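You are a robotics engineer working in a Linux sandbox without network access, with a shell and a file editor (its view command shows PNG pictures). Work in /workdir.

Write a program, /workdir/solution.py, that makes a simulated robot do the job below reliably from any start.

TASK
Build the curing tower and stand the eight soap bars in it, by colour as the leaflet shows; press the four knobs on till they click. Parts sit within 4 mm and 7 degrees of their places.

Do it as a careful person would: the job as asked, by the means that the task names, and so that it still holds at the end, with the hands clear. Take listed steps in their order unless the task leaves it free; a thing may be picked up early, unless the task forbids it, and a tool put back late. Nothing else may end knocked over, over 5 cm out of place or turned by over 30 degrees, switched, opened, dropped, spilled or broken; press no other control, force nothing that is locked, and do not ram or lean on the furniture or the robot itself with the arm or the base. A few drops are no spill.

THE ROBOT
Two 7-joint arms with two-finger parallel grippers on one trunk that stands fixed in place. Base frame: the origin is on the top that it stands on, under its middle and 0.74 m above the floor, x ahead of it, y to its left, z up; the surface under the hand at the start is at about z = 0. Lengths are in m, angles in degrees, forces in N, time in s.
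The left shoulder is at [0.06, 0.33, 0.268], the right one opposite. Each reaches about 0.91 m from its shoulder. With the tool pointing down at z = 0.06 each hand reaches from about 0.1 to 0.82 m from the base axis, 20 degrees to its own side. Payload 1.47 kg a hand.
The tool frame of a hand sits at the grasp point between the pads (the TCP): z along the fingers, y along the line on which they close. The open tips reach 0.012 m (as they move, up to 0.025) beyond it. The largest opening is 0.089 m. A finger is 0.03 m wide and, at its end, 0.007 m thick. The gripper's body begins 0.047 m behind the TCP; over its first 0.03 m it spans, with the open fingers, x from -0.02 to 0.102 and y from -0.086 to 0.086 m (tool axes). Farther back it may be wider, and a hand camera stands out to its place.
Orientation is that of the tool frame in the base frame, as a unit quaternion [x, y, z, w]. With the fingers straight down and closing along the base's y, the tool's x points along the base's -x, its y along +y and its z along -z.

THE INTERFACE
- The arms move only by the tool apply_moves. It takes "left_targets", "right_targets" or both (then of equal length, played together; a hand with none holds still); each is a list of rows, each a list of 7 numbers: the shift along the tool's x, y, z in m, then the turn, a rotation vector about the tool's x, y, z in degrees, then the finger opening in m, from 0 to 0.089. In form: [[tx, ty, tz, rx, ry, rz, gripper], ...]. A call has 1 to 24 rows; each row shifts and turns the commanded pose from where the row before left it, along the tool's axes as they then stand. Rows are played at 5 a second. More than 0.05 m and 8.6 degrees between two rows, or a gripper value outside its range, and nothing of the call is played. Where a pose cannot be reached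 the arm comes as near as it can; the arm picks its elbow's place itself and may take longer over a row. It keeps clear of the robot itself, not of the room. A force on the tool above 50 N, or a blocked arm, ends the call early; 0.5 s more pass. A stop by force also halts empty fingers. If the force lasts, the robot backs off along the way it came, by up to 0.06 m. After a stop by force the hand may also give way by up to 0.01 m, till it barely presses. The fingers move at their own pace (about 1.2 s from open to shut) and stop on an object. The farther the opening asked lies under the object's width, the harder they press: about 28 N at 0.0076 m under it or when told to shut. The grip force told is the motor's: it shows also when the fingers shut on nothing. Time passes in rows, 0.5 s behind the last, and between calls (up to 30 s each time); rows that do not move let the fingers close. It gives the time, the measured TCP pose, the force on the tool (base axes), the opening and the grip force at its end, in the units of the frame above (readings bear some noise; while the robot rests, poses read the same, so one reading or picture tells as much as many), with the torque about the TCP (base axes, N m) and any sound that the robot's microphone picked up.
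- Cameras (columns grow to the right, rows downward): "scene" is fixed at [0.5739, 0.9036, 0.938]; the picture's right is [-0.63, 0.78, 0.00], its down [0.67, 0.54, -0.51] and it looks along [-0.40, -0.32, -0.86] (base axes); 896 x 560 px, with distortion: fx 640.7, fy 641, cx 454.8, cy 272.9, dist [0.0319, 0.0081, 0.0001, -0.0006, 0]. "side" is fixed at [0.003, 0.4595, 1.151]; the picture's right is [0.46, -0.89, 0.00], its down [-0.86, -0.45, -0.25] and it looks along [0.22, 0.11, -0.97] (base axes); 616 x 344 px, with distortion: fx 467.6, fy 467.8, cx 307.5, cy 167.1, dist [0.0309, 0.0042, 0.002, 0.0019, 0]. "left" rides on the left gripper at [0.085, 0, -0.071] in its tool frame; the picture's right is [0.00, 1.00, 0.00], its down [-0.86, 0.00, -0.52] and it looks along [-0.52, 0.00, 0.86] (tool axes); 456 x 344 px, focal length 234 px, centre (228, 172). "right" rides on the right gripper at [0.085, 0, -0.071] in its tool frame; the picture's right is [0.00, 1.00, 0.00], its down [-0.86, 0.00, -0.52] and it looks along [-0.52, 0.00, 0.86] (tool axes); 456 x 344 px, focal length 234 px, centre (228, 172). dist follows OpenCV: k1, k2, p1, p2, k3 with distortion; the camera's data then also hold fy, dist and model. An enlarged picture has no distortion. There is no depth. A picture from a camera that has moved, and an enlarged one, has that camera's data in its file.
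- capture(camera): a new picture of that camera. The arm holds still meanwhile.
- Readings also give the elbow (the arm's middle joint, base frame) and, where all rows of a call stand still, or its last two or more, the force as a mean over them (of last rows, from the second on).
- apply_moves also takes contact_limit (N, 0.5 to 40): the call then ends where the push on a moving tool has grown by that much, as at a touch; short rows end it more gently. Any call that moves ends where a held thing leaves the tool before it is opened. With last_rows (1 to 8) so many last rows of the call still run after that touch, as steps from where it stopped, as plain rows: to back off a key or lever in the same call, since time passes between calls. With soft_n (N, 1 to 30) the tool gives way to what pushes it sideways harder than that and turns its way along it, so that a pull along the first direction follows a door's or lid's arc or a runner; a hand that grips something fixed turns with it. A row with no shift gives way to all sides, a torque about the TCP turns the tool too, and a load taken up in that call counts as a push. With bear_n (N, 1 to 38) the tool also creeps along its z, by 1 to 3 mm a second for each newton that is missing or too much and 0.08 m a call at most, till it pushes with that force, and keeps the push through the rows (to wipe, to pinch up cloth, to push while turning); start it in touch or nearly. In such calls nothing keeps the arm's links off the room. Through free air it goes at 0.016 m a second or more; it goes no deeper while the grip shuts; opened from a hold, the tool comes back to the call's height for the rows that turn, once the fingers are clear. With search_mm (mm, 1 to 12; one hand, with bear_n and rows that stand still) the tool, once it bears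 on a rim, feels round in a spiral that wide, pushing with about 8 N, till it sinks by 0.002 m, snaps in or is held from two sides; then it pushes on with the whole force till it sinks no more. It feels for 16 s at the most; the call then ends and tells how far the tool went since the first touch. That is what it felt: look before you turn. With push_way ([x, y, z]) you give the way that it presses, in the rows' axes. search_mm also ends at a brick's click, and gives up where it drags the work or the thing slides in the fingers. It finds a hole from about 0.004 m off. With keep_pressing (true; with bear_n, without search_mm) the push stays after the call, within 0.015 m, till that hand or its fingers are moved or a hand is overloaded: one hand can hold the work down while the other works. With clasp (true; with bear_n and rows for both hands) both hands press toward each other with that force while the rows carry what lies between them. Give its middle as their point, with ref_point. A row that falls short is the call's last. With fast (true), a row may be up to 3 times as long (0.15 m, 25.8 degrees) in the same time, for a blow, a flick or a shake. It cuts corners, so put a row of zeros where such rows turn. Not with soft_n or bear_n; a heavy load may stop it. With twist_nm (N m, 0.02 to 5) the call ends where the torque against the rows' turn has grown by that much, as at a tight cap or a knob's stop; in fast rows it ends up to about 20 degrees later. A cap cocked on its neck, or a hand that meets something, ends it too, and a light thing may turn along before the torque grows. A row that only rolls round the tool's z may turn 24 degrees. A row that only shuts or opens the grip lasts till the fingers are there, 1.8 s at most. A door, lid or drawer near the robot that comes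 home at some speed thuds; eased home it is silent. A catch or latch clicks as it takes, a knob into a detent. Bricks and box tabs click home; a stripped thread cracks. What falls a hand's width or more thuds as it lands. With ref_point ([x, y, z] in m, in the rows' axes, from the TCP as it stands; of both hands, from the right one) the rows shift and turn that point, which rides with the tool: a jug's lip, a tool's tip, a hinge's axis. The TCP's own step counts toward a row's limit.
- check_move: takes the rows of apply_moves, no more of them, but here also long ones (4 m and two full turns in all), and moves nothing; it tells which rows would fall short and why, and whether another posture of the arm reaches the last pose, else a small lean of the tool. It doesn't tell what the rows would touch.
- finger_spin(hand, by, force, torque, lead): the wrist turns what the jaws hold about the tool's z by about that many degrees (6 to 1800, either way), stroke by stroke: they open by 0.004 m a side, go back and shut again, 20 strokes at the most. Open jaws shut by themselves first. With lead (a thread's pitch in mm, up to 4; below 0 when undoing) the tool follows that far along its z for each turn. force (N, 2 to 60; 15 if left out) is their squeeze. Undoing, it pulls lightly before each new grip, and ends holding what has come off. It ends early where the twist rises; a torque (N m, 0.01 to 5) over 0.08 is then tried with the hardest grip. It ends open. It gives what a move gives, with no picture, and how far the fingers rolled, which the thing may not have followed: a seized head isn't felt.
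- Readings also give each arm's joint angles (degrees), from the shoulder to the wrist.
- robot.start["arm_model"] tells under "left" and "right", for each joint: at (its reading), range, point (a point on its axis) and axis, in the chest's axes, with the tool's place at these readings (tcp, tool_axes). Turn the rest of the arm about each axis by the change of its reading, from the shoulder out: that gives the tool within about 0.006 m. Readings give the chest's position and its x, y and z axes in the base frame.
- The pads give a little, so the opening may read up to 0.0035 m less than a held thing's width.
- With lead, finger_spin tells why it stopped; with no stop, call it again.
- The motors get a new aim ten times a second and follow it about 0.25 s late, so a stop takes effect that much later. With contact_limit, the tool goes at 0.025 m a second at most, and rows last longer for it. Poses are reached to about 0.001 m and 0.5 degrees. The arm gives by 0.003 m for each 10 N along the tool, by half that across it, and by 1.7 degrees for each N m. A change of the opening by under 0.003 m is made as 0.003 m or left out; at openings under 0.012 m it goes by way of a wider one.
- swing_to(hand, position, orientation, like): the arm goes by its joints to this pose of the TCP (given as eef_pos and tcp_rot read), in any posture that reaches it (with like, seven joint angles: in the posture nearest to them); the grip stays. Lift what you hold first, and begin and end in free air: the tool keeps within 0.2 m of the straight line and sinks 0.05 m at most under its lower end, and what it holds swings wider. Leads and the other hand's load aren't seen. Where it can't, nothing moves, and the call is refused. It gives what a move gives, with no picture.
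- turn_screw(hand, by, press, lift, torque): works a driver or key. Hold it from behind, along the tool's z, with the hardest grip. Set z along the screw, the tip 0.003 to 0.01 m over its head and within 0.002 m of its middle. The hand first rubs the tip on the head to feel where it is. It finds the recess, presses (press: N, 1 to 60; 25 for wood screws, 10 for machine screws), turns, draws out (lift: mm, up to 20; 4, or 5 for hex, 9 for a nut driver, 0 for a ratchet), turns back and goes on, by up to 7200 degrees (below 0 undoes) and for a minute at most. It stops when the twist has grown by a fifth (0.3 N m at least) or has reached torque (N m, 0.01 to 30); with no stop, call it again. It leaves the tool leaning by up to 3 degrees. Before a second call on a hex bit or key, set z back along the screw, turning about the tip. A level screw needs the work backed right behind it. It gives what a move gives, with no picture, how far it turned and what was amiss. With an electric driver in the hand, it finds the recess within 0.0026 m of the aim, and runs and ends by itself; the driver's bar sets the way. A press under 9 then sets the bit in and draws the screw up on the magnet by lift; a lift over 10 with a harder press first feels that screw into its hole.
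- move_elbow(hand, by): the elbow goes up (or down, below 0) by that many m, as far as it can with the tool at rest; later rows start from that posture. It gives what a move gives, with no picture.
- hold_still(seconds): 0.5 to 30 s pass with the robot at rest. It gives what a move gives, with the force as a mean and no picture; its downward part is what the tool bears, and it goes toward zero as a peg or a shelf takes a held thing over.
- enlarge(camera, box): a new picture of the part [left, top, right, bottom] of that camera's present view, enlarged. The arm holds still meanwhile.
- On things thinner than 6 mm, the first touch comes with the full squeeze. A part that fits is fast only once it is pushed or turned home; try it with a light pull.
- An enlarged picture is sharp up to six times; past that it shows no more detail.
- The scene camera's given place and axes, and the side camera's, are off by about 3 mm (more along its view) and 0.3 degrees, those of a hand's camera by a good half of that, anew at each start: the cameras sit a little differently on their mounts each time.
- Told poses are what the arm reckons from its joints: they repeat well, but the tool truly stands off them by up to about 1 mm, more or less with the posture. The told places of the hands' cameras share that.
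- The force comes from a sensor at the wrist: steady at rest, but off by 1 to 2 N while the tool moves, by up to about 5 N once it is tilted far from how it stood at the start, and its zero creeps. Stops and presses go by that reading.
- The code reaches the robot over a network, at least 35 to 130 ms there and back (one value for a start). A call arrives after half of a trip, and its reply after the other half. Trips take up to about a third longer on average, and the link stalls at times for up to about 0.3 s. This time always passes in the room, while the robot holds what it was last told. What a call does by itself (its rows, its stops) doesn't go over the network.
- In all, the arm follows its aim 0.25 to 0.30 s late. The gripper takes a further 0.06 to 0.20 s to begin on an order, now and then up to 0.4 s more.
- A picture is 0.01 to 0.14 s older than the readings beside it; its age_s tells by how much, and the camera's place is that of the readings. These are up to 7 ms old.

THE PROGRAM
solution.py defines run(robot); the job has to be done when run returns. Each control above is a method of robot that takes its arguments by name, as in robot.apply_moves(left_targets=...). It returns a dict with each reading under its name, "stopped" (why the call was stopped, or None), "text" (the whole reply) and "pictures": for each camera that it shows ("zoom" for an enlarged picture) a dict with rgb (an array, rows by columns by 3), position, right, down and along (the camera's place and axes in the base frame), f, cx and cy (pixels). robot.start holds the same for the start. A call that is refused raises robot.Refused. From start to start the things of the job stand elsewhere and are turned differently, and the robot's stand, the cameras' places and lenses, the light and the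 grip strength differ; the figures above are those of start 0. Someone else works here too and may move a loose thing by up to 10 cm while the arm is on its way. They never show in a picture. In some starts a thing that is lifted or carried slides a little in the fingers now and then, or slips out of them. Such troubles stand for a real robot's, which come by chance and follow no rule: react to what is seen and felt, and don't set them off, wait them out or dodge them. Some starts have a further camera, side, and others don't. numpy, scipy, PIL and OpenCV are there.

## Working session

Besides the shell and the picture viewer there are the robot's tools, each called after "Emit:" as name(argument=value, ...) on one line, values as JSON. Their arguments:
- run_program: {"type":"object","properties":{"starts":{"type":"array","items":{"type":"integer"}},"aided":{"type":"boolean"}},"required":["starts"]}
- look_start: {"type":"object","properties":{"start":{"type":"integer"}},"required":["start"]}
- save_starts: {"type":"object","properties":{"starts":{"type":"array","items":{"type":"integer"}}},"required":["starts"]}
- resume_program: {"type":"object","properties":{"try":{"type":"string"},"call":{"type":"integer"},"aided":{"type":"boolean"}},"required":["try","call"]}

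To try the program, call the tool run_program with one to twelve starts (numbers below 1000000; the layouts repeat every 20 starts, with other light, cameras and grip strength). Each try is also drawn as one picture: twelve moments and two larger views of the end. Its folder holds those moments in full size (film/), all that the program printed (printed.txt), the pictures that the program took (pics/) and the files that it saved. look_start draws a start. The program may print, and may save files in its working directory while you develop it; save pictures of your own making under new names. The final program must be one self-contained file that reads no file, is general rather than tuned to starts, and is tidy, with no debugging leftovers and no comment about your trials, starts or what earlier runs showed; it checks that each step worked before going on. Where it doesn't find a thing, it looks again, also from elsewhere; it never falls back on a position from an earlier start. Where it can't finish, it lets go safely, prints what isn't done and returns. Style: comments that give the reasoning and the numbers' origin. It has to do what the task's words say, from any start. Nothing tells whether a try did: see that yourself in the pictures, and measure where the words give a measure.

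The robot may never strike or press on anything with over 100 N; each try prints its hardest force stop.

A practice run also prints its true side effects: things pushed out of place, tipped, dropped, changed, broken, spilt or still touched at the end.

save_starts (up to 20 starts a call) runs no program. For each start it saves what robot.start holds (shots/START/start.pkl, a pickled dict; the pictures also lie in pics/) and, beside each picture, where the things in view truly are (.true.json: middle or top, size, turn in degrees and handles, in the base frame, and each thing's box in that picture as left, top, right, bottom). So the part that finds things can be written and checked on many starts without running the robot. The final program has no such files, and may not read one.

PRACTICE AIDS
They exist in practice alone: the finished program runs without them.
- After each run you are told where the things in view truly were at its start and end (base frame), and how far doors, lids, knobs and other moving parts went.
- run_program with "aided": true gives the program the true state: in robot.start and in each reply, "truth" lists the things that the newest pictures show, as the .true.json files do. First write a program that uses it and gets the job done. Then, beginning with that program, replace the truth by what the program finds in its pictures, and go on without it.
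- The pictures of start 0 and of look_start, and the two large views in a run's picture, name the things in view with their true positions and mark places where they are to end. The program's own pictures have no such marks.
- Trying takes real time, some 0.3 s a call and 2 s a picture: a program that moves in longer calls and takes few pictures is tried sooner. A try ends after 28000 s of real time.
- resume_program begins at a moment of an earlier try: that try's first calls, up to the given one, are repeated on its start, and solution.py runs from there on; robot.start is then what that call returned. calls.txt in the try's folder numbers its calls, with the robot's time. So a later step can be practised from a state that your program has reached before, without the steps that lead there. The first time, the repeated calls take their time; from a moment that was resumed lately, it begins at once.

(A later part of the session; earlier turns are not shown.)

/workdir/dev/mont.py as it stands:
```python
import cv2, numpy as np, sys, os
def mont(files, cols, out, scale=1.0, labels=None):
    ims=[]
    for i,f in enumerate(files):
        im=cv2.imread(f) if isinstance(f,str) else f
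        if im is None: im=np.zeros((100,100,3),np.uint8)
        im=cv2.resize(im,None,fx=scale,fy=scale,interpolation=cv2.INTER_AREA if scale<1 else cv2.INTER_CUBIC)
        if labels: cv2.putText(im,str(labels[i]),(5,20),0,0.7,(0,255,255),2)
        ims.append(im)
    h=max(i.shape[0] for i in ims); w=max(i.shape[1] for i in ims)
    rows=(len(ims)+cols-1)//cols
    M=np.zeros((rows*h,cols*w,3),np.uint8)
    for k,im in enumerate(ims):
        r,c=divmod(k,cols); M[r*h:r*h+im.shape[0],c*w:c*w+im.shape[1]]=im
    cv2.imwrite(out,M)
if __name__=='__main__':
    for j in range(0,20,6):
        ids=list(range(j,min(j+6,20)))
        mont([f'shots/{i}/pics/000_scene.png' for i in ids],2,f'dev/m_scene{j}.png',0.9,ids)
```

View /workdir/dev/m_scene0.png

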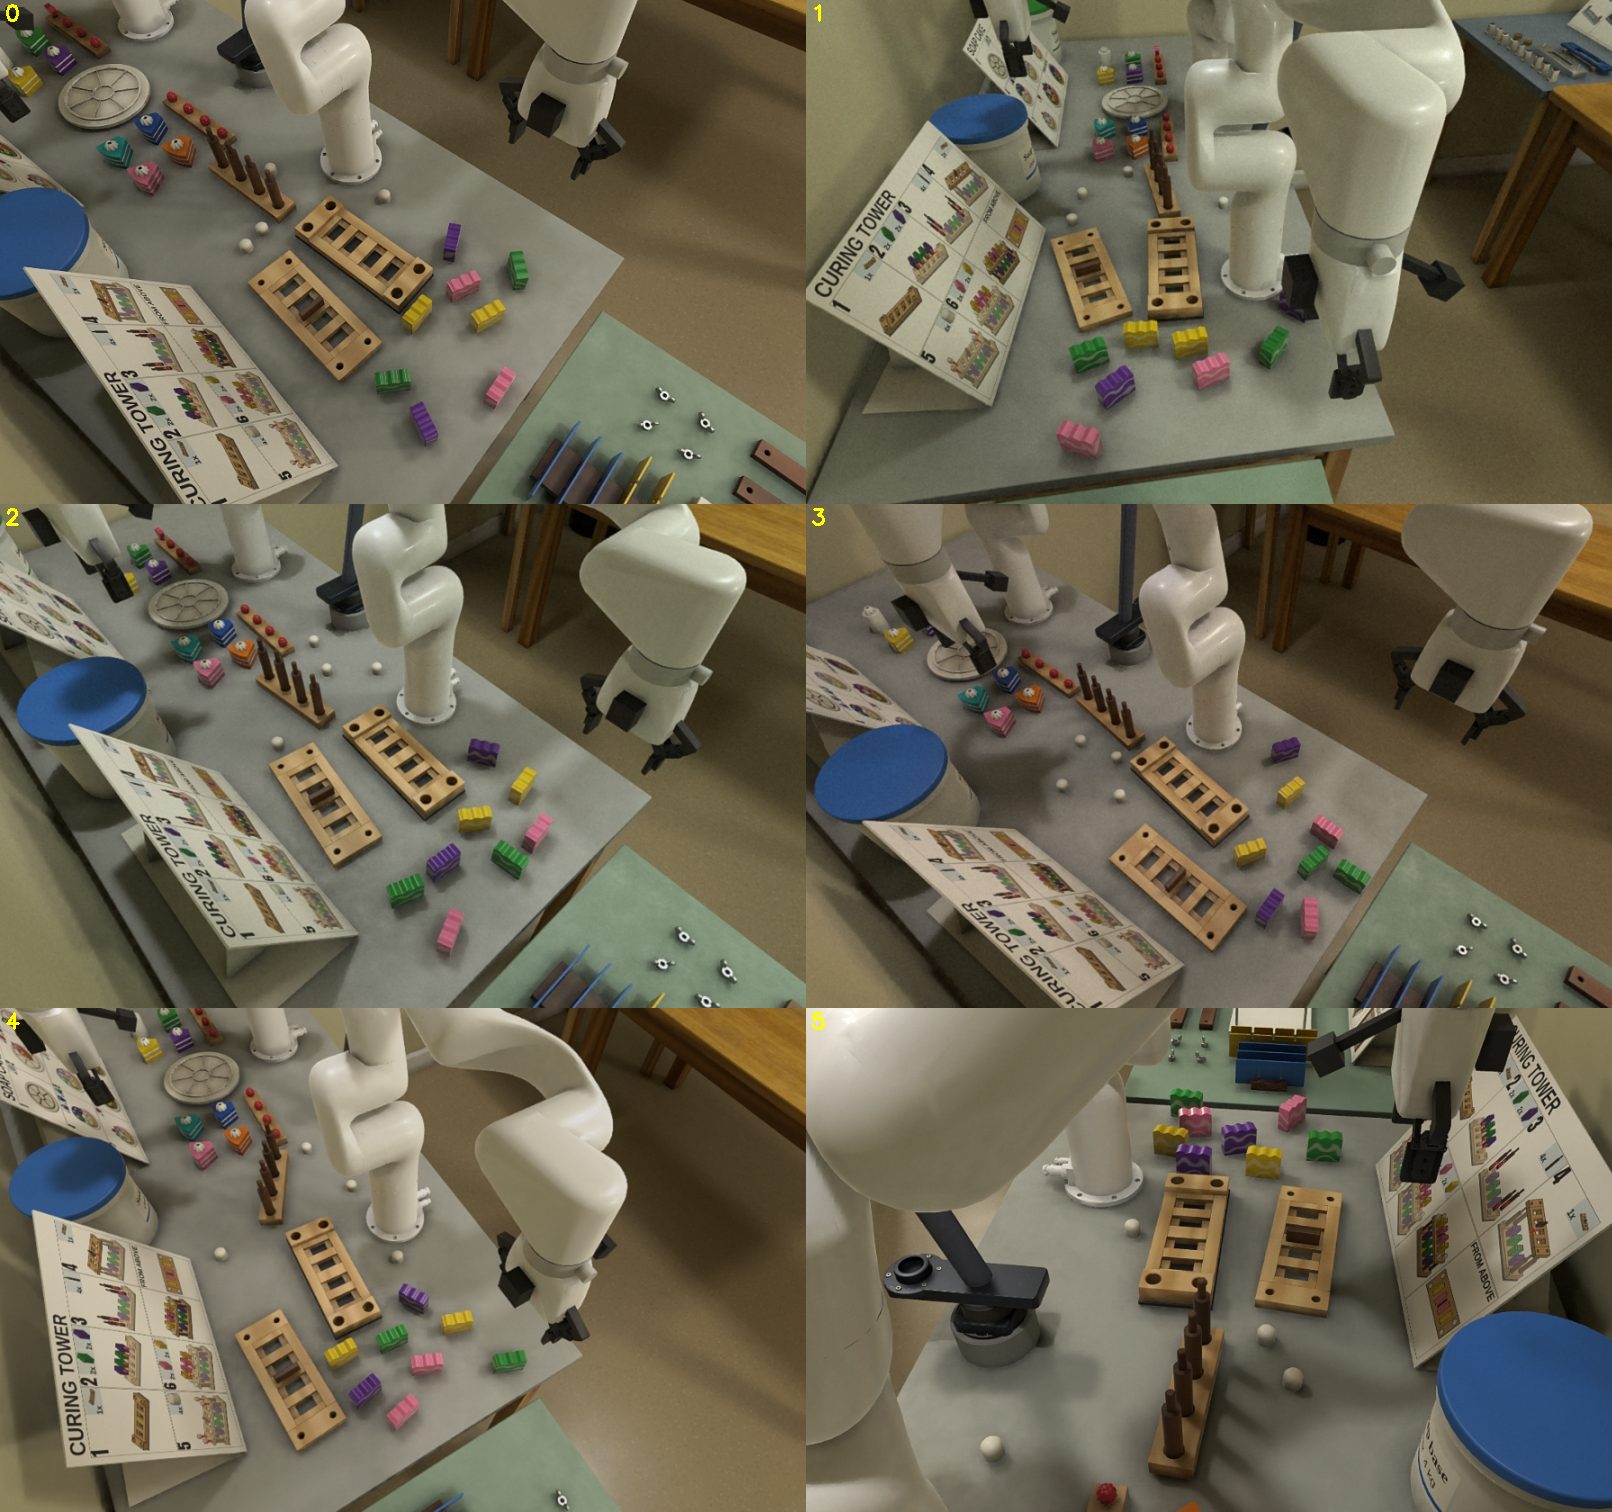

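View /workdir/dev/m_scene6.png

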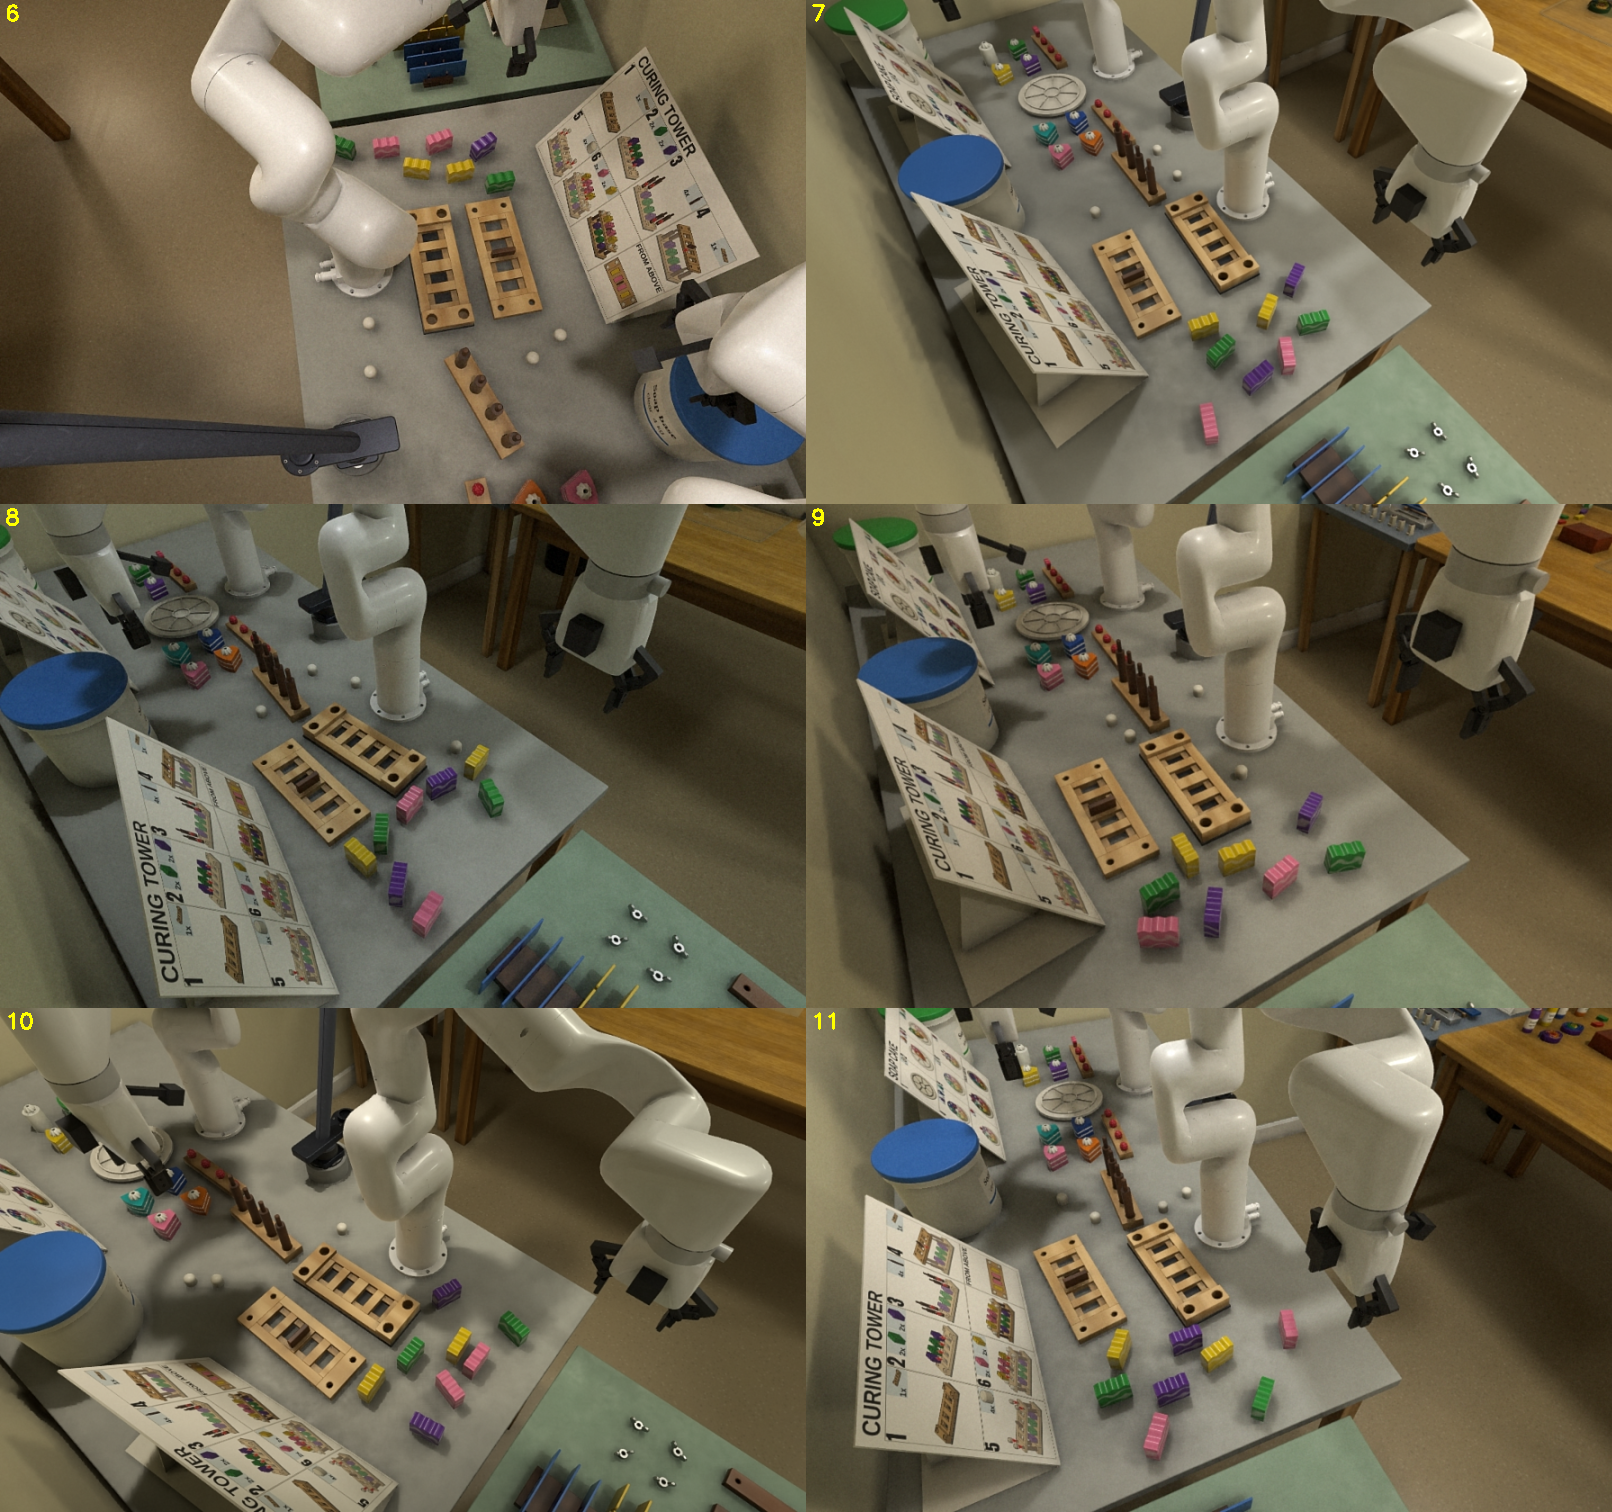

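View /workdir/dev/m_scene12.png

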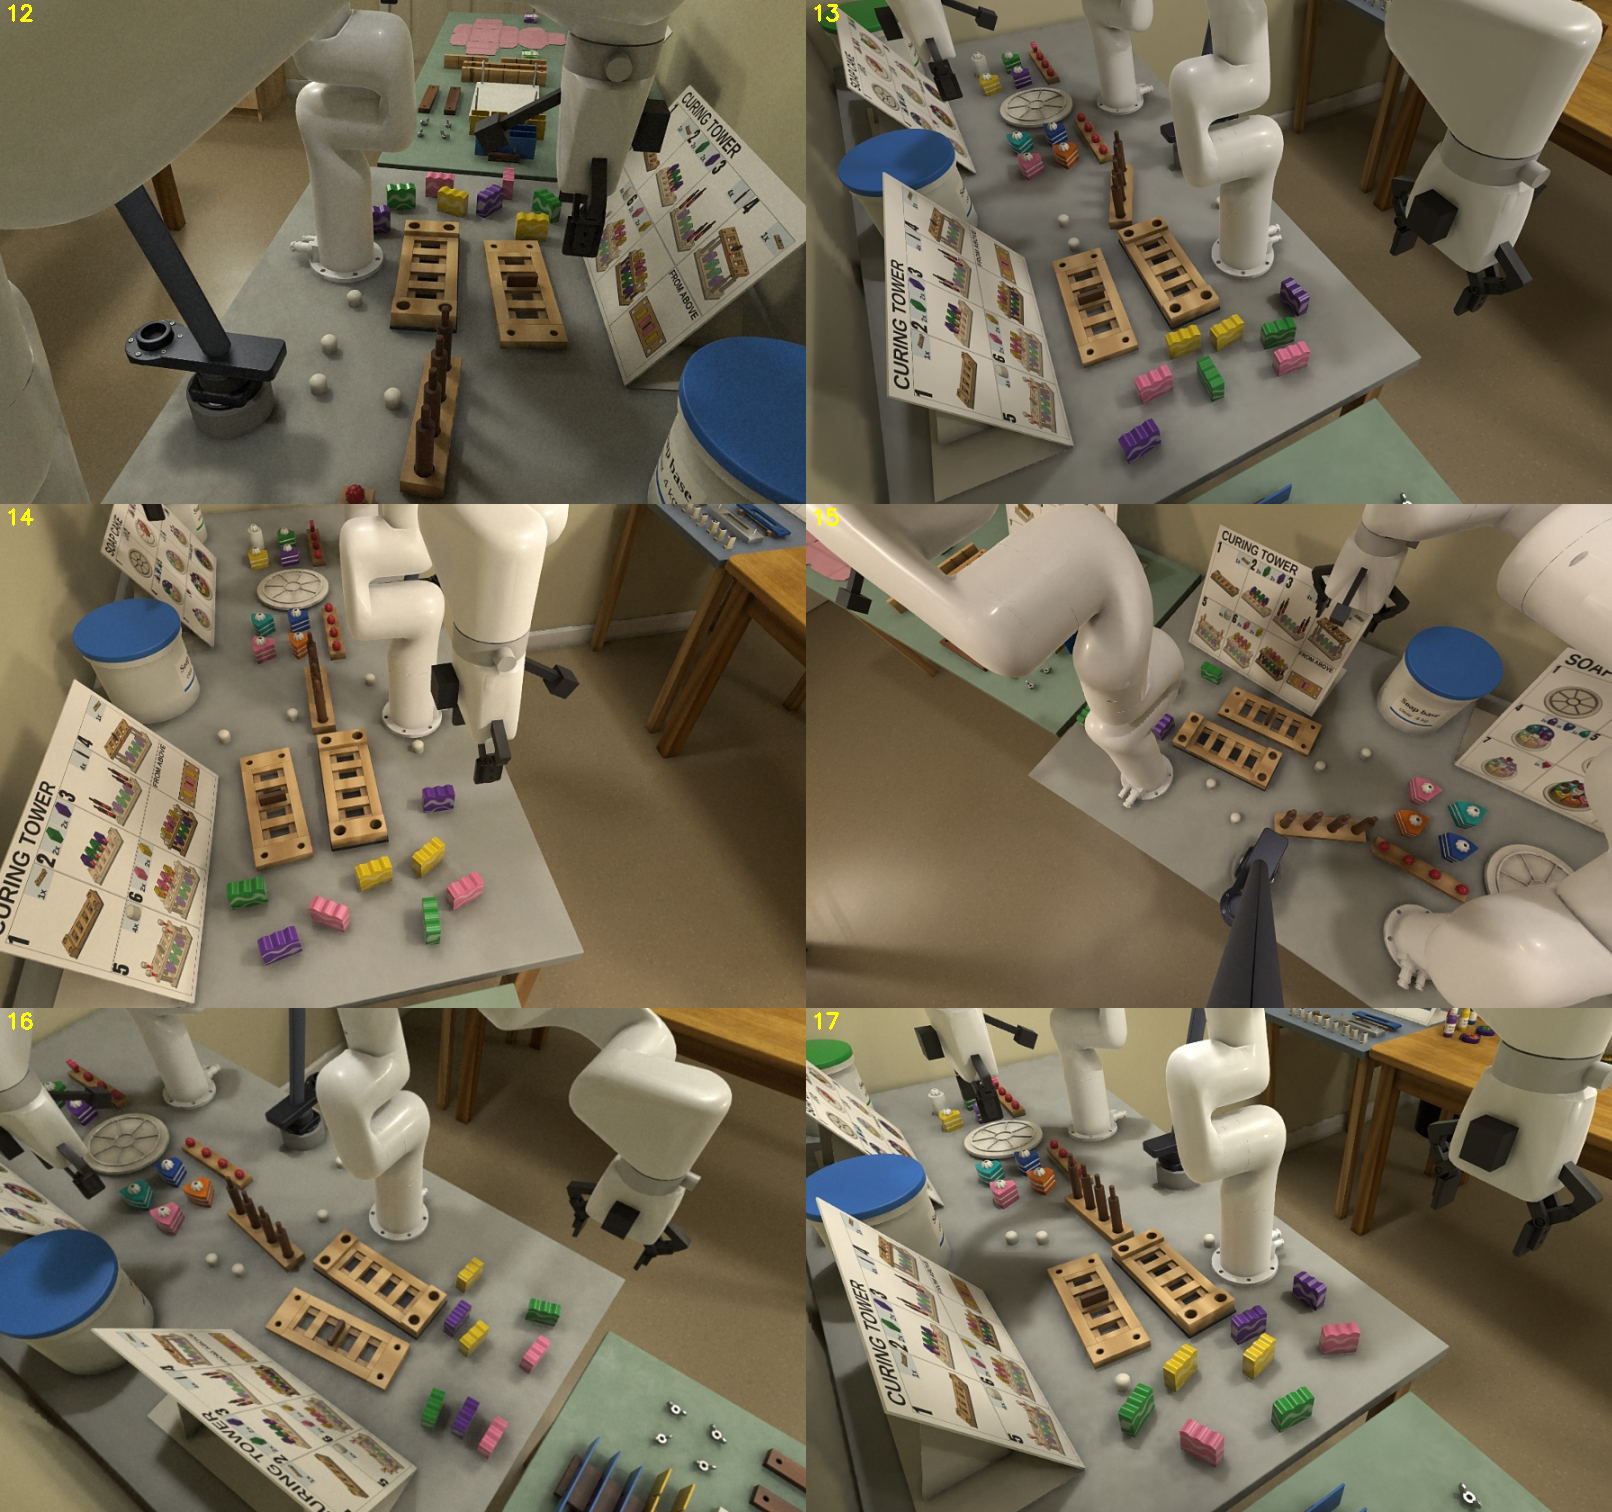

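View /workdir/dev/m_scene18.png

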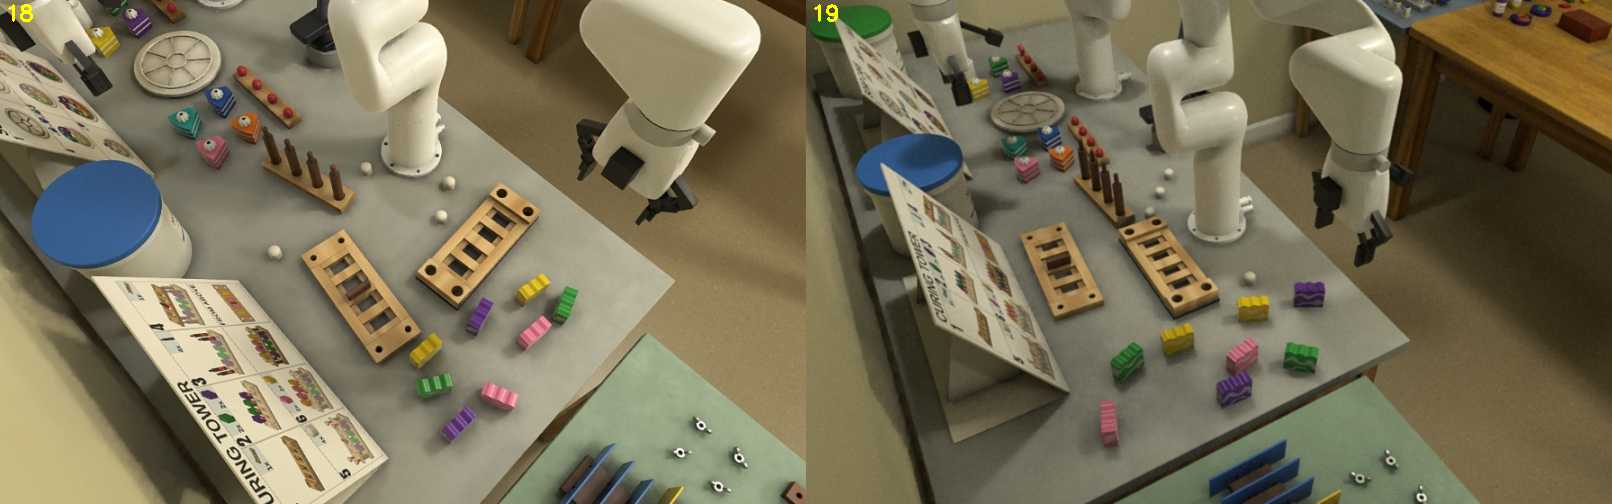

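```bash
cd /workdir; cat > dev/lib0.py <<'E'
import numpy as np, cv2, json, pickle
from scipy.spatial.transform import Rotation as Rot
def down(yaw=0.,tilt=0.):
    # tool down; yaw about base z; tilt about the tool's y
    R0=np.diag([-1.,1.,-1.])
    return Rot.from_euler('z',yaw,degrees=True).as_matrix()@R0@Rot.from_euler('y',tilt,degrees=True).as_matrix()
class Arm:
    def __init__(s,robot,side):
        s.r=robot; s.side=side; s.take(robot.start); s.g=0.089
    def take(s,d):
        s.last=d
        s.p=np.array(d[s.side+'_eef_pos']); s.R=Rot.from_quat(d[s.side+'_tcp_rot']).as_matrix()
    def rows(s,p,R,g,step=0.045,rstep=8):
        rv=Rot.from_matrix(s.R.T@R).as_rotvec()
        n=int(max(1,np.ceil(np.linalg.norm(p-s.p)/step),np.ceil(np.degrees(np.linalg.norm(rv))/rstep)))
        out=[];Rc=s.R.copy()
        for i in range(n):
            out.append([*(Rc.T@(p-s.p)/n),*np.degrees(rv/n),g]); Rc=Rc@Rot.from_rotvec(rv/n).as_matrix()
        return [[float(v) for v in r] for r in out]
    def go(s,p,R=None,g=None,step=0.045,**kw):
        p=np.array(p,float); R=s.R if R is None else R; s.g=s.g if g is None else g
        rows=s.rows(p,R,s.g,step)
        for i in range(0,len(rows),24):
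            d=s.r.apply_moves(**{s.side+'_targets':rows[i:i+24]},**kw); s.take(d)
            if d['stopped']: print('STOP',d['stopped']); break
        return d
def save(name,pic):
    cv2.imwrite(name+'.png',pic['rgb'][:,:,::-1]); pickle.dump(pic,open(name+'.pkl','wb'))
E
cat dev/lib0.py > solution.py; cat >> solution.py <<'E'
def run(robot):
    L=Arm(robot,'left')
    print(robot.start.get('truth'))
    d=L.go([0.33,0.56,0.32],down(0,-25)); print(d['text']); print(list(d), list(d['pictures']))
    d=robot.capture(camera='left'); print(d['text']); save('a0',d['pictures']['left'])
    d=robot.enlarge(camera='left',box=[114,60,342,232]); print(d['text']); save('a1',d['pictures']['zoom']); print({k:(v if k!='rgb' else v.shape) for k,v in d['pictures']['zoom'].items()})
    for i,b in enumerate([[90,60,230,165],[226,60,366,165],[90,140,230,245],[226,140,366,245]]):
        d=robot.enlarge(camera='left',box=b); save(f'b{i}',d['pictures']['zoom'])
    d=L.go([0.25,0.5,0.2],down(0,0)); print(d['text'])
    d=robot.enlarge(camera='left',box=[0,0,456,344]); save('c0',d['pictures']['zoom']); print({k:(v if k!='rgb' else v.shape) for k,v in d['pictures']['zoom'].items()})
    d=robot.enlarge(camera='left',box=[110,0,346,178]); save('c1',d['pictures']['zoom'])
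    d=robot.enlarge(camera='scene',box=[200,120,500,430]); save('c2',d['pictures']['zoom']); print({k:(v if k!='rgb' else v.shape) for k,v in d['pictures']['zoom'].items()})
    d=robot.enlarge(camera='scene',box=[200,130,350,290]); save('c3',d['pictures']['zoom']); print({k:(v if k!='rgb' else v.shape) for k,v in d['pictures']['zoom'].items()})
    print(d.get('truth'))
E
```

```text
(no output)
```

Emit:
run_program(starts=[0], aided=true)

```text
start 0: the program ran to its end; ended at 5 s after 12 calls; force stops 0; side effects: none; picture: runs/002_start0/film.png
truly, at the start (base frame, m): tower base middle [0.215, 0.5, 0.017], turned -90.0 degrees; slatted shelf middle [0.359, 0.511, 0.019], turned -97.0 degrees; tower post middle [0.24, 0.306, 0.066], turned -90.0 degrees; tower post middle [0.24, 0.254, 0.066], turned -90.0 degrees; tower post middle [0.24, 0.202, 0.066], turned -90.0 degrees; tower post middle [0.24, 0.15, 0.066], turned -90.0 degrees; purple soap bar middle [0.098, 0.617, 0.024], turned -63.0 degrees; green soap bar middle [0.368, 0.701, 0.024], turned -133.0 degrees; green soap bar middle [0.071, 0.744, 0.024], turned 135.0 degrees; purple soap bar middle [0.39, 0.781, 0.024], turned 155.0 degrees; yellow soap bar middle [0.179, 0.754, 0.024], turned -112.0 degrees; pink soap bar middle [0.268, 0.84, 0.024], turned -87.0 degrees; pink soap bar middle [0.159, 0.687, 0.024], turned -115.0 degrees; yellow soap bar middle [0.251, 0.658, 0.024], turned -89.0 degrees; post knob middle [0.09, 0.446, 0.012], turned 23.0 degrees; post knob middle [0.34, 0.319, 0.012], turned -11.0 degrees
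truly, at the end (base frame, m): tower base middle [0.215, 0.5, 0.017], turned -90.0 degrees; slatted shelf middle [0.359, 0.511, 0.019], turned -97.0 degrees; tower post middle [0.24, 0.306, 0.066], turned -90.0 degrees; tower post middle [0.24, 0.254, 0.066], turned -90.0 degrees; tower post middle [0.24, 0.202, 0.066], turned -90.0 degrees; tower post middle [0.24, 0.15, 0.066], turned -90.0 degrees; purple soap bar middle [0.098, 0.617, 0.024], turned -63.0 degrees; green soap bar middle [0.368, 0.701, 0.024], turned -133.0 degrees; green soap bar middle [0.071, 0.744, 0.024], turned 135.0 degrees; purple soap bar middle [0.39, 0.781, 0.024], turned 155.0 degrees; yellow soap bar middle [0.179, 0.754, 0.024], turned -112.0 degrees; pink soap bar middle [0.268, 0.84, 0.024], turned -87.0 degrees; pink soap bar middle [0.159, 0.687, 0.024], turned -115.0 degrees; yellow soap bar middle [0.251, 0.658, 0.024], turned -89.0 degrees; post knob middle [0.09, 0.446, 0.012], turned 23.0 degrees; post knob middle [0.34, 0.319, 0.012], turned -11.0 degrees
36, 0.938 ]), 'right': array([-0.632,  0.775,  0.   ]), 'down': array([ 0.6659,  0.543 , -0.5116]), 'along': array([-0.3965, -0.3233, -0.8592]), 'f': 2261.8, 'cx': 1079.5, 'cy': 502.8, 'age_s': 0.092, 'rgb': (563, 896, 3)}
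[{'name': 'tower base', 'centre': [0.215, 0.5, 0.017], 'size': [0.256, 0.1, 0.034], 'yaw': -90.0, 'tilt': 0, 'foot_top_z': [0.0, 0.034]}, {'name': 'slatted shelf', 'centre': [0.359, 0.511, 0.019], 'size': [0.252, 0.096, 0.038], 'yaw': -97.0, 'tilt': 0, 'foot_top_z': [0.0, 0.038]}, {'name': 'tower post', 'centre': [0.24, 0.306, 0.066], 'size': [0.02, 0.02, 0.12], 'yaw': -90.0, 'tilt': 0, 'foot_top_z': [0.006, 0.126]}, {'name': 'tower post', 'centre': [0.24, 0.254, 0.066], 'size': [0.02, 0.02, 0.12], 'yaw': -90.0, 'tilt': 0, 'foot_top_z': [0.006, 0.126]}, {'name': 'tower post', 'centre': [0.24, 0.202, 0.066], 'size': [0.02, 0.02, 0.12], 'yaw': -90.0, 'tilt': 0, 'foot_top_z': [0.006, 0.126]}, {'name': 'tower post', 'centre': [0.24, 0.15, 0.066], 'size': [0.02, 0.02, 0.12], 'yaw': -90.0, 'tilt': 0, 'foot_top_z': [0.006, 0.126]}, {'name': 'purple soap bar', 'centre': [0.098, 0.617, 0.024], 'size': [0.022, 0.056, 0.048], 'yaw': -63.0, 'tilt': 0, 'foot_top_z': [0.0, 0.048]}, {'name': 'green soap bar', 'centre': [0.368, 0.701, 0.024], 'size': [0.022, 0.056, 0.048], 'yaw': -133.0, 'tilt': 0, 'foot_top_z': [0.0, 0.048]}, {'name': 'green soap bar', 'centre': [0.071, 0.744, 0.024], 'size': [0.022, 0.056, 0.048], 'yaw': 135.0, 'tilt': 0, 'foot_top_z': [0.0, 0.048]}, {'name': 'purple soap bar', 'centre': [0.39, 0.781, 0.024], 'size': [0.022, 0.056, 0.048], 'yaw': 155.0, 'tilt': 0, 'foot_top_z': [0.0, 0.048]}, {'name': 'yellow soap bar', 'centre': [0.179, 0.754, 0.024], 'size': [0.022, 0.056, 0.048], 'yaw': -112.0, 'tilt': 0, 'foot_top_z': [0.0, 0.048]}, {'name': 'pink soap bar', 'centre': [0.268, 0.84, 0.024], 'size': [0.022, 0.056, 0.048], 'yaw': -87.0, 'tilt': 0, 'foot_top_z': [0.0, 0.048]}, {'name': 'pink soap bar', 'centre': [0.159, 0.687, 0.024], 'size': [0.022, 0.056, 0.048], 'yaw':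 -115.0, 'tilt': 0, 'foot_top_z': [0.0, 0.048]}, {'name': 'yellow soap bar', 'centre': [0.251, 0.658, 0.024], 'size': [0.022, 0.056, 0.048], 'yaw': -89.0, 'tilt': 0, 'foot_top_z': [0.0, 0.048]}, {'name': 'post knob', 'centre': [0.09, 0.446, 0.012], 'size': [0.023, 0.023, 0.023], 'yaw': 23.0, 'tilt': 0, 'foot_top_z': [0.0, 0.023]}, {'name': 'post knob', 'centre': [0.34, 0.319, 0.012], 'size': [0.023, 0.023, 0.023], 'yaw': -11.0, 'tilt': 0, 'foot_top_z': [0.0, 0.023]}]
```

```bash
cd /workdir; ls runs/002_start0 runs/002_start0/*/; cut -c1-400 runs/002_start0/printed.txt | head -90; cat runs/002_start0/calls.txt | cut -c1-200
```

```text
runs/002_start0:
a0.pkl
a0.png
a1.pkl
a1.png
b0.pkl
b0.png
b1.pkl
b1.png
b2.pkl
b2.png
b3.pkl
b3.png
c0.pkl
c0.png
c1.pkl
c1.png
c2.pkl
c2.png
c3.pkl
c3.png
calls.txt
film
film.png
pics
printed.txt
solution.py

runs/002_start0/film/:
00_0s.png
01_0s.png
02_0s.png
03_5s.png
04_5s.png
05_5s.png
06_5s.png
07_5s.png
08_5s.png
09_5s.png
10_5s.png
11_5s.png

runs/002_start0/pics/:
000_left.json
000_left.png
000_right.json
000_right.png
000_scene.json
000_scene.png
000_side.json
000_side.png
002_left.json
002_left.png
003_zoom.json
003_zoom.png
004_zoom.json
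004_zoom.png
005_zoom.json
005_zoom.png
006_zoom.json
006_zoom.png
007_zoom.json
007_zoom.png
009_zoom.json
009_zoom.png
010_zoom.json
010_zoom.png
011_zoom.json
011_zoom.png
012_zoom.json
012_zoom.png
[{'name': 'tower base', 'centre': [0.215, 0.5, 0.017], 'size': [0.256, 0.1, 0.034], 'yaw': -90.0, 'tilt': 0, 'foot_top_z': [0.0, 0.034]}, {'name': 'slatted shelf', 'centre': [0.359, 0.511, 0.019], 'size': [0.252, 0.096, 0.038], 'yaw': -97.0, 'tilt': 0, 'foot_top_z': [0.0, 0.038]}, {'name': 'tower post', 'centre': [0.24, 0.306, 0.066], 'size': [0.02, 0.02, 0.12], 'yaw': -90.0, 'tilt': 0, 'foot_top_
time_s: 2.3
left_eef_pos: [0.3296, 0.5597, 0.3194]
left_tcp_rot: [-0.001, 0.976, 0.002, 0.216]
left_wrist_force: [-0.1, 0.1, -0.1]
left_wrist_torque: [-0.02, -0.03, -0.01]
left_grip_width: 0.0887
left_grip_force: 0.0
left_joint angles: [-70.5, -39.9, 14.1, 140.8, 32.6, 67.5, 111.6]
left_elbow: [0.0222, 0.1851, 0.5261]
right_eef_pos: [0.4632, 0.0089, 0.289]
right_tcp_rot: [0.0, 1.0, 0.0, 0.002]
right_wrist_force: [0.1, 0.0, 0.0]
right_wrist_torque: [-0.01, 0.01, 0.0]
right_grip_width: 0.0887
right_grip_force: 0.0
right_joint angles: [30.3, 9.5, 10.8, 95.5, -2.0, 75.1, -138.6]
right_elbow: [0.141, -0.2708, 0.5481]
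left joints allow a turn about the tool's z of: [360.0, -90.0]
chest position: [-0.0001, -0.0, 0.2679]
chest axes: [[1.0, -0.0001, 0.0], [0.0001, 1.0, 0.0], [0.0, 0.0, 1.0]]
['stopped', 'text', 'time_s', 'left_eef_pos', 'left_tcp_rot', 'left_wrist_force', 'left_wrist_torque', 'left_grip_width', 'left_grip_force', 'left_joint angles', 'left_elbow', 'right_eef_pos', 'right_tcp_rot', 'right_wrist_force', 'right_wrist_torque', 'right_grip_width', 'right_grip_force', 'right_joint angles', 'right_elbow', "left joints allow a turn about the tool's z of", 'chest position', 'c
taken
2.00 times; it has an f, cx and cy of its own
{'position': array([0.2219, 0.5587, 0.348 ]), 'right': array([-0.0045,  1.    ,  0.003 ]), 'down': array([ 5.575e-01, -1.000e-04,  8.302e-01]), 'along': array([ 0.8302,  0.0054, -0.5575]), 'f': 468.2, 'cx': 228.0, 'cy': 224.0, 'age_s': 0.028, 'rgb': (344, 456, 3)}
time_s: 4.5
left_eef_pos: [0.2491, 0.4998, 0.2006]
left_tcp_rot: [0.001, 1.0, 0.0, 0.0]
left_wrist_force: [0.0, 0.2, 0.1]
left_wrist_torque: [-0.03, 0.0, 0.0]
left_grip_width: 0.0887
left_grip_force: 0.1
left_joint angles: [-71.7, -49.0, 26.0, 157.1, 20.6, 70.0, 118.7]
left_elbow: [0.0219, 0.142, 0.496]
right_eef_pos: [0.4632, 0.009, 0.289]
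right_tcp_rot: [0.0, 1.0, 0.0, 0.002]
right_wrist_force: [0.1, 0.1, 0.0]
right_wrist_torque: [-0.02, 0.01, 0.0]
right_grip_width: 0.0887
right_grip_force: 0.0
right_joint angles: [30.3, 9.5, 10.8, 95.5, -2.0, 75.1, -138.6]
right_elbow: [0.141, -0.2708, 0.5481]
left joints allow a turn about the tool's z of: [360.0, -110.0]
chest position: [-0.0001, -0.0, 0.2679]
chest axes: [[1.0, 0.0, 0.0], [0.0, 1.0, 0.0], [0.0, 0.0, 1.0]]
{'position': array([0.1636, 0.4993, 0.2712]), 'right': array([5.e-04, 1.e+00, 2.e-04]), 'down': array([ 8.562e-01, -4.000e-04,  5.166e-01]), 'along': array([ 0.5166, -0.    , -0.8562]), 'f': 234.1, 'cx': 228.0, 'cy': 172.0, 'age_s': 0.048, 'rgb': (344, 456, 3)}
{'position': array([0.5739, 0.9036, 0.938 ]), 'right': array([-0.632,  0.775,  0.   ]), 'down': array([ 0.6659,  0.543 , -0.5116]), 'along': array([-0.3965, -0.3233, -0.8592]), 'f': 1167.0, 'cx': 637.4, 'cy': 277.7, 'age_s': 0.102, 'rgb': (563, 896, 3)}
{'position': array([0.5739, 0.9036, 0.938 ]), 'right': array([-0.632,  0.775,  0.   ]), 'down': array([ 0.6659,  0.543 , -0.5116]), 'along': array([-0.3965, -0.3233, -0.8592]), 'f': 2261.8, 'cx': 1079.5, 'cy': 502.8, 'age_s': 0.092, 'rgb': (563, 896, 3)}
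[{'name': 'tower base', 'centre': [0.215, 0.5, 0.017], 'size': [0.256, 0.1, 0.034], 'yaw': -90.0, 'tilt': 0, 'foot_top_z': [0.0, 0.034]}, {'name': 'slatted shelf', 'centre': [0.359, 0.511, 0.019], 'size': [0.252, 0.096, 0.038], 'yaw': -97.0, 'tilt': 0, 'foot_top_z': [0.0, 0.038]}, {'name': 'tower post', 'centre': [0.24, 0.306, 0.066], 'size': [0.02, 0.02, 0.12], 'yaw': -90.0, 'tilt': 0, 'foot_top_
1 2.3 s apply_moves
2 2.4 s capture
3 2.5 s enlarge
4 2.7 s enlarge
5 2.8 s enlarge
6 2.9 s enlarge
7 3.0 s enlarge
8 4.5 s apply_moves
9 4.6 s enlarge
10 4.8 s enlarge
11 4.9 s enlarge
12 5.1 s enlarge
```

View /workdir/runs/002_start0/film.png

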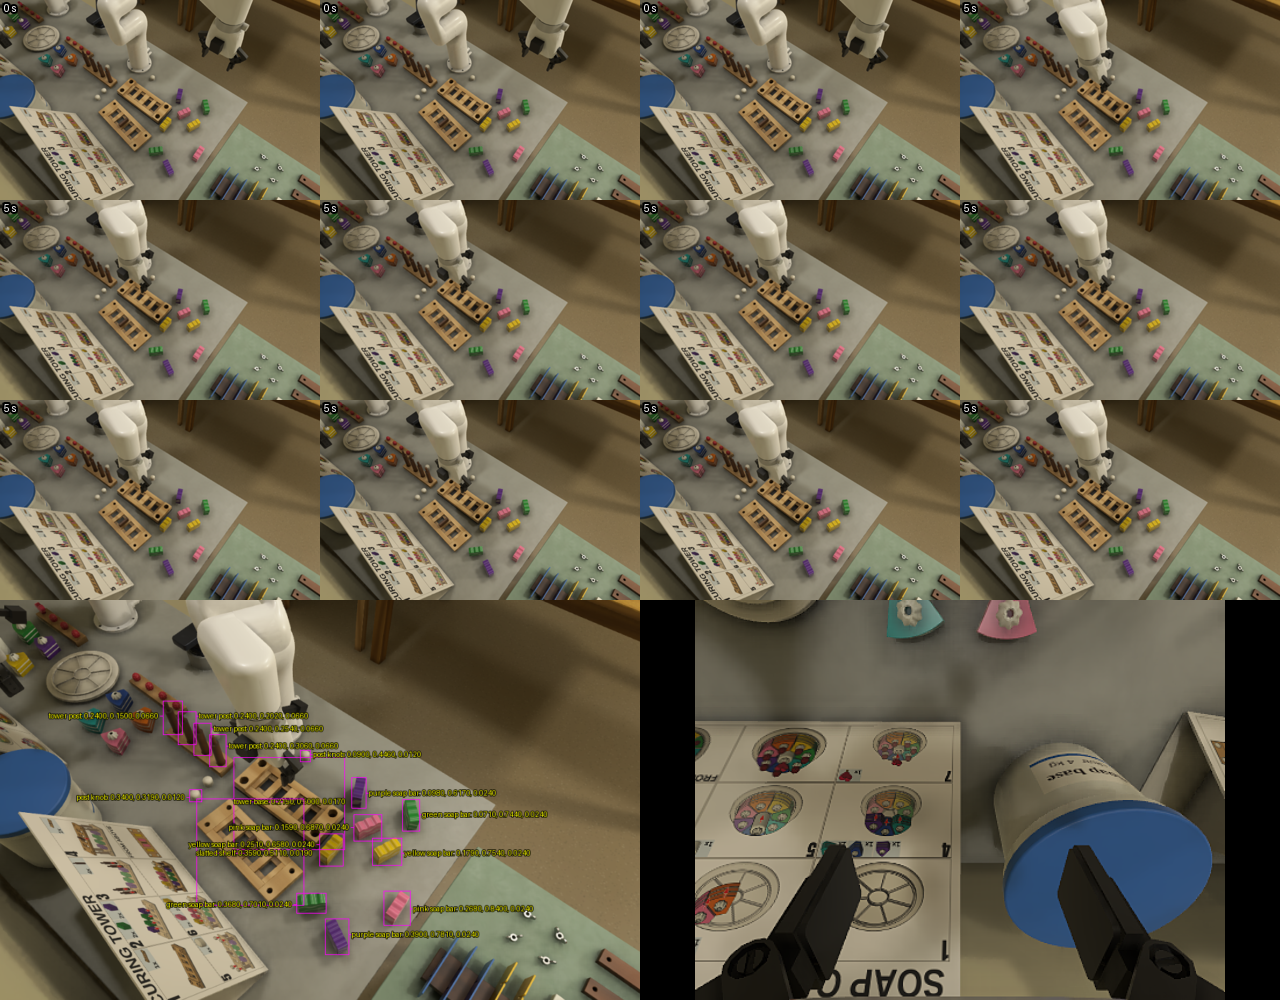

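```bash
cd /workdir; python3 - <<'E'
import sys; sys.path.insert(0,'dev')
from mont import *
d='runs/002_start0/'
ims=[cv2.rotate(cv2.imread(d+n+'.png'),cv2.ROTATE_180) for n in ['a0','a1','b3','b2','b1','b0']]
mont(ims,2,'dev/v.png',1.5)
mont([d+n+'.png' for n in ['c0','c1']],2,'dev/v2.png',1.5)
E
```

```text
(no output)
```

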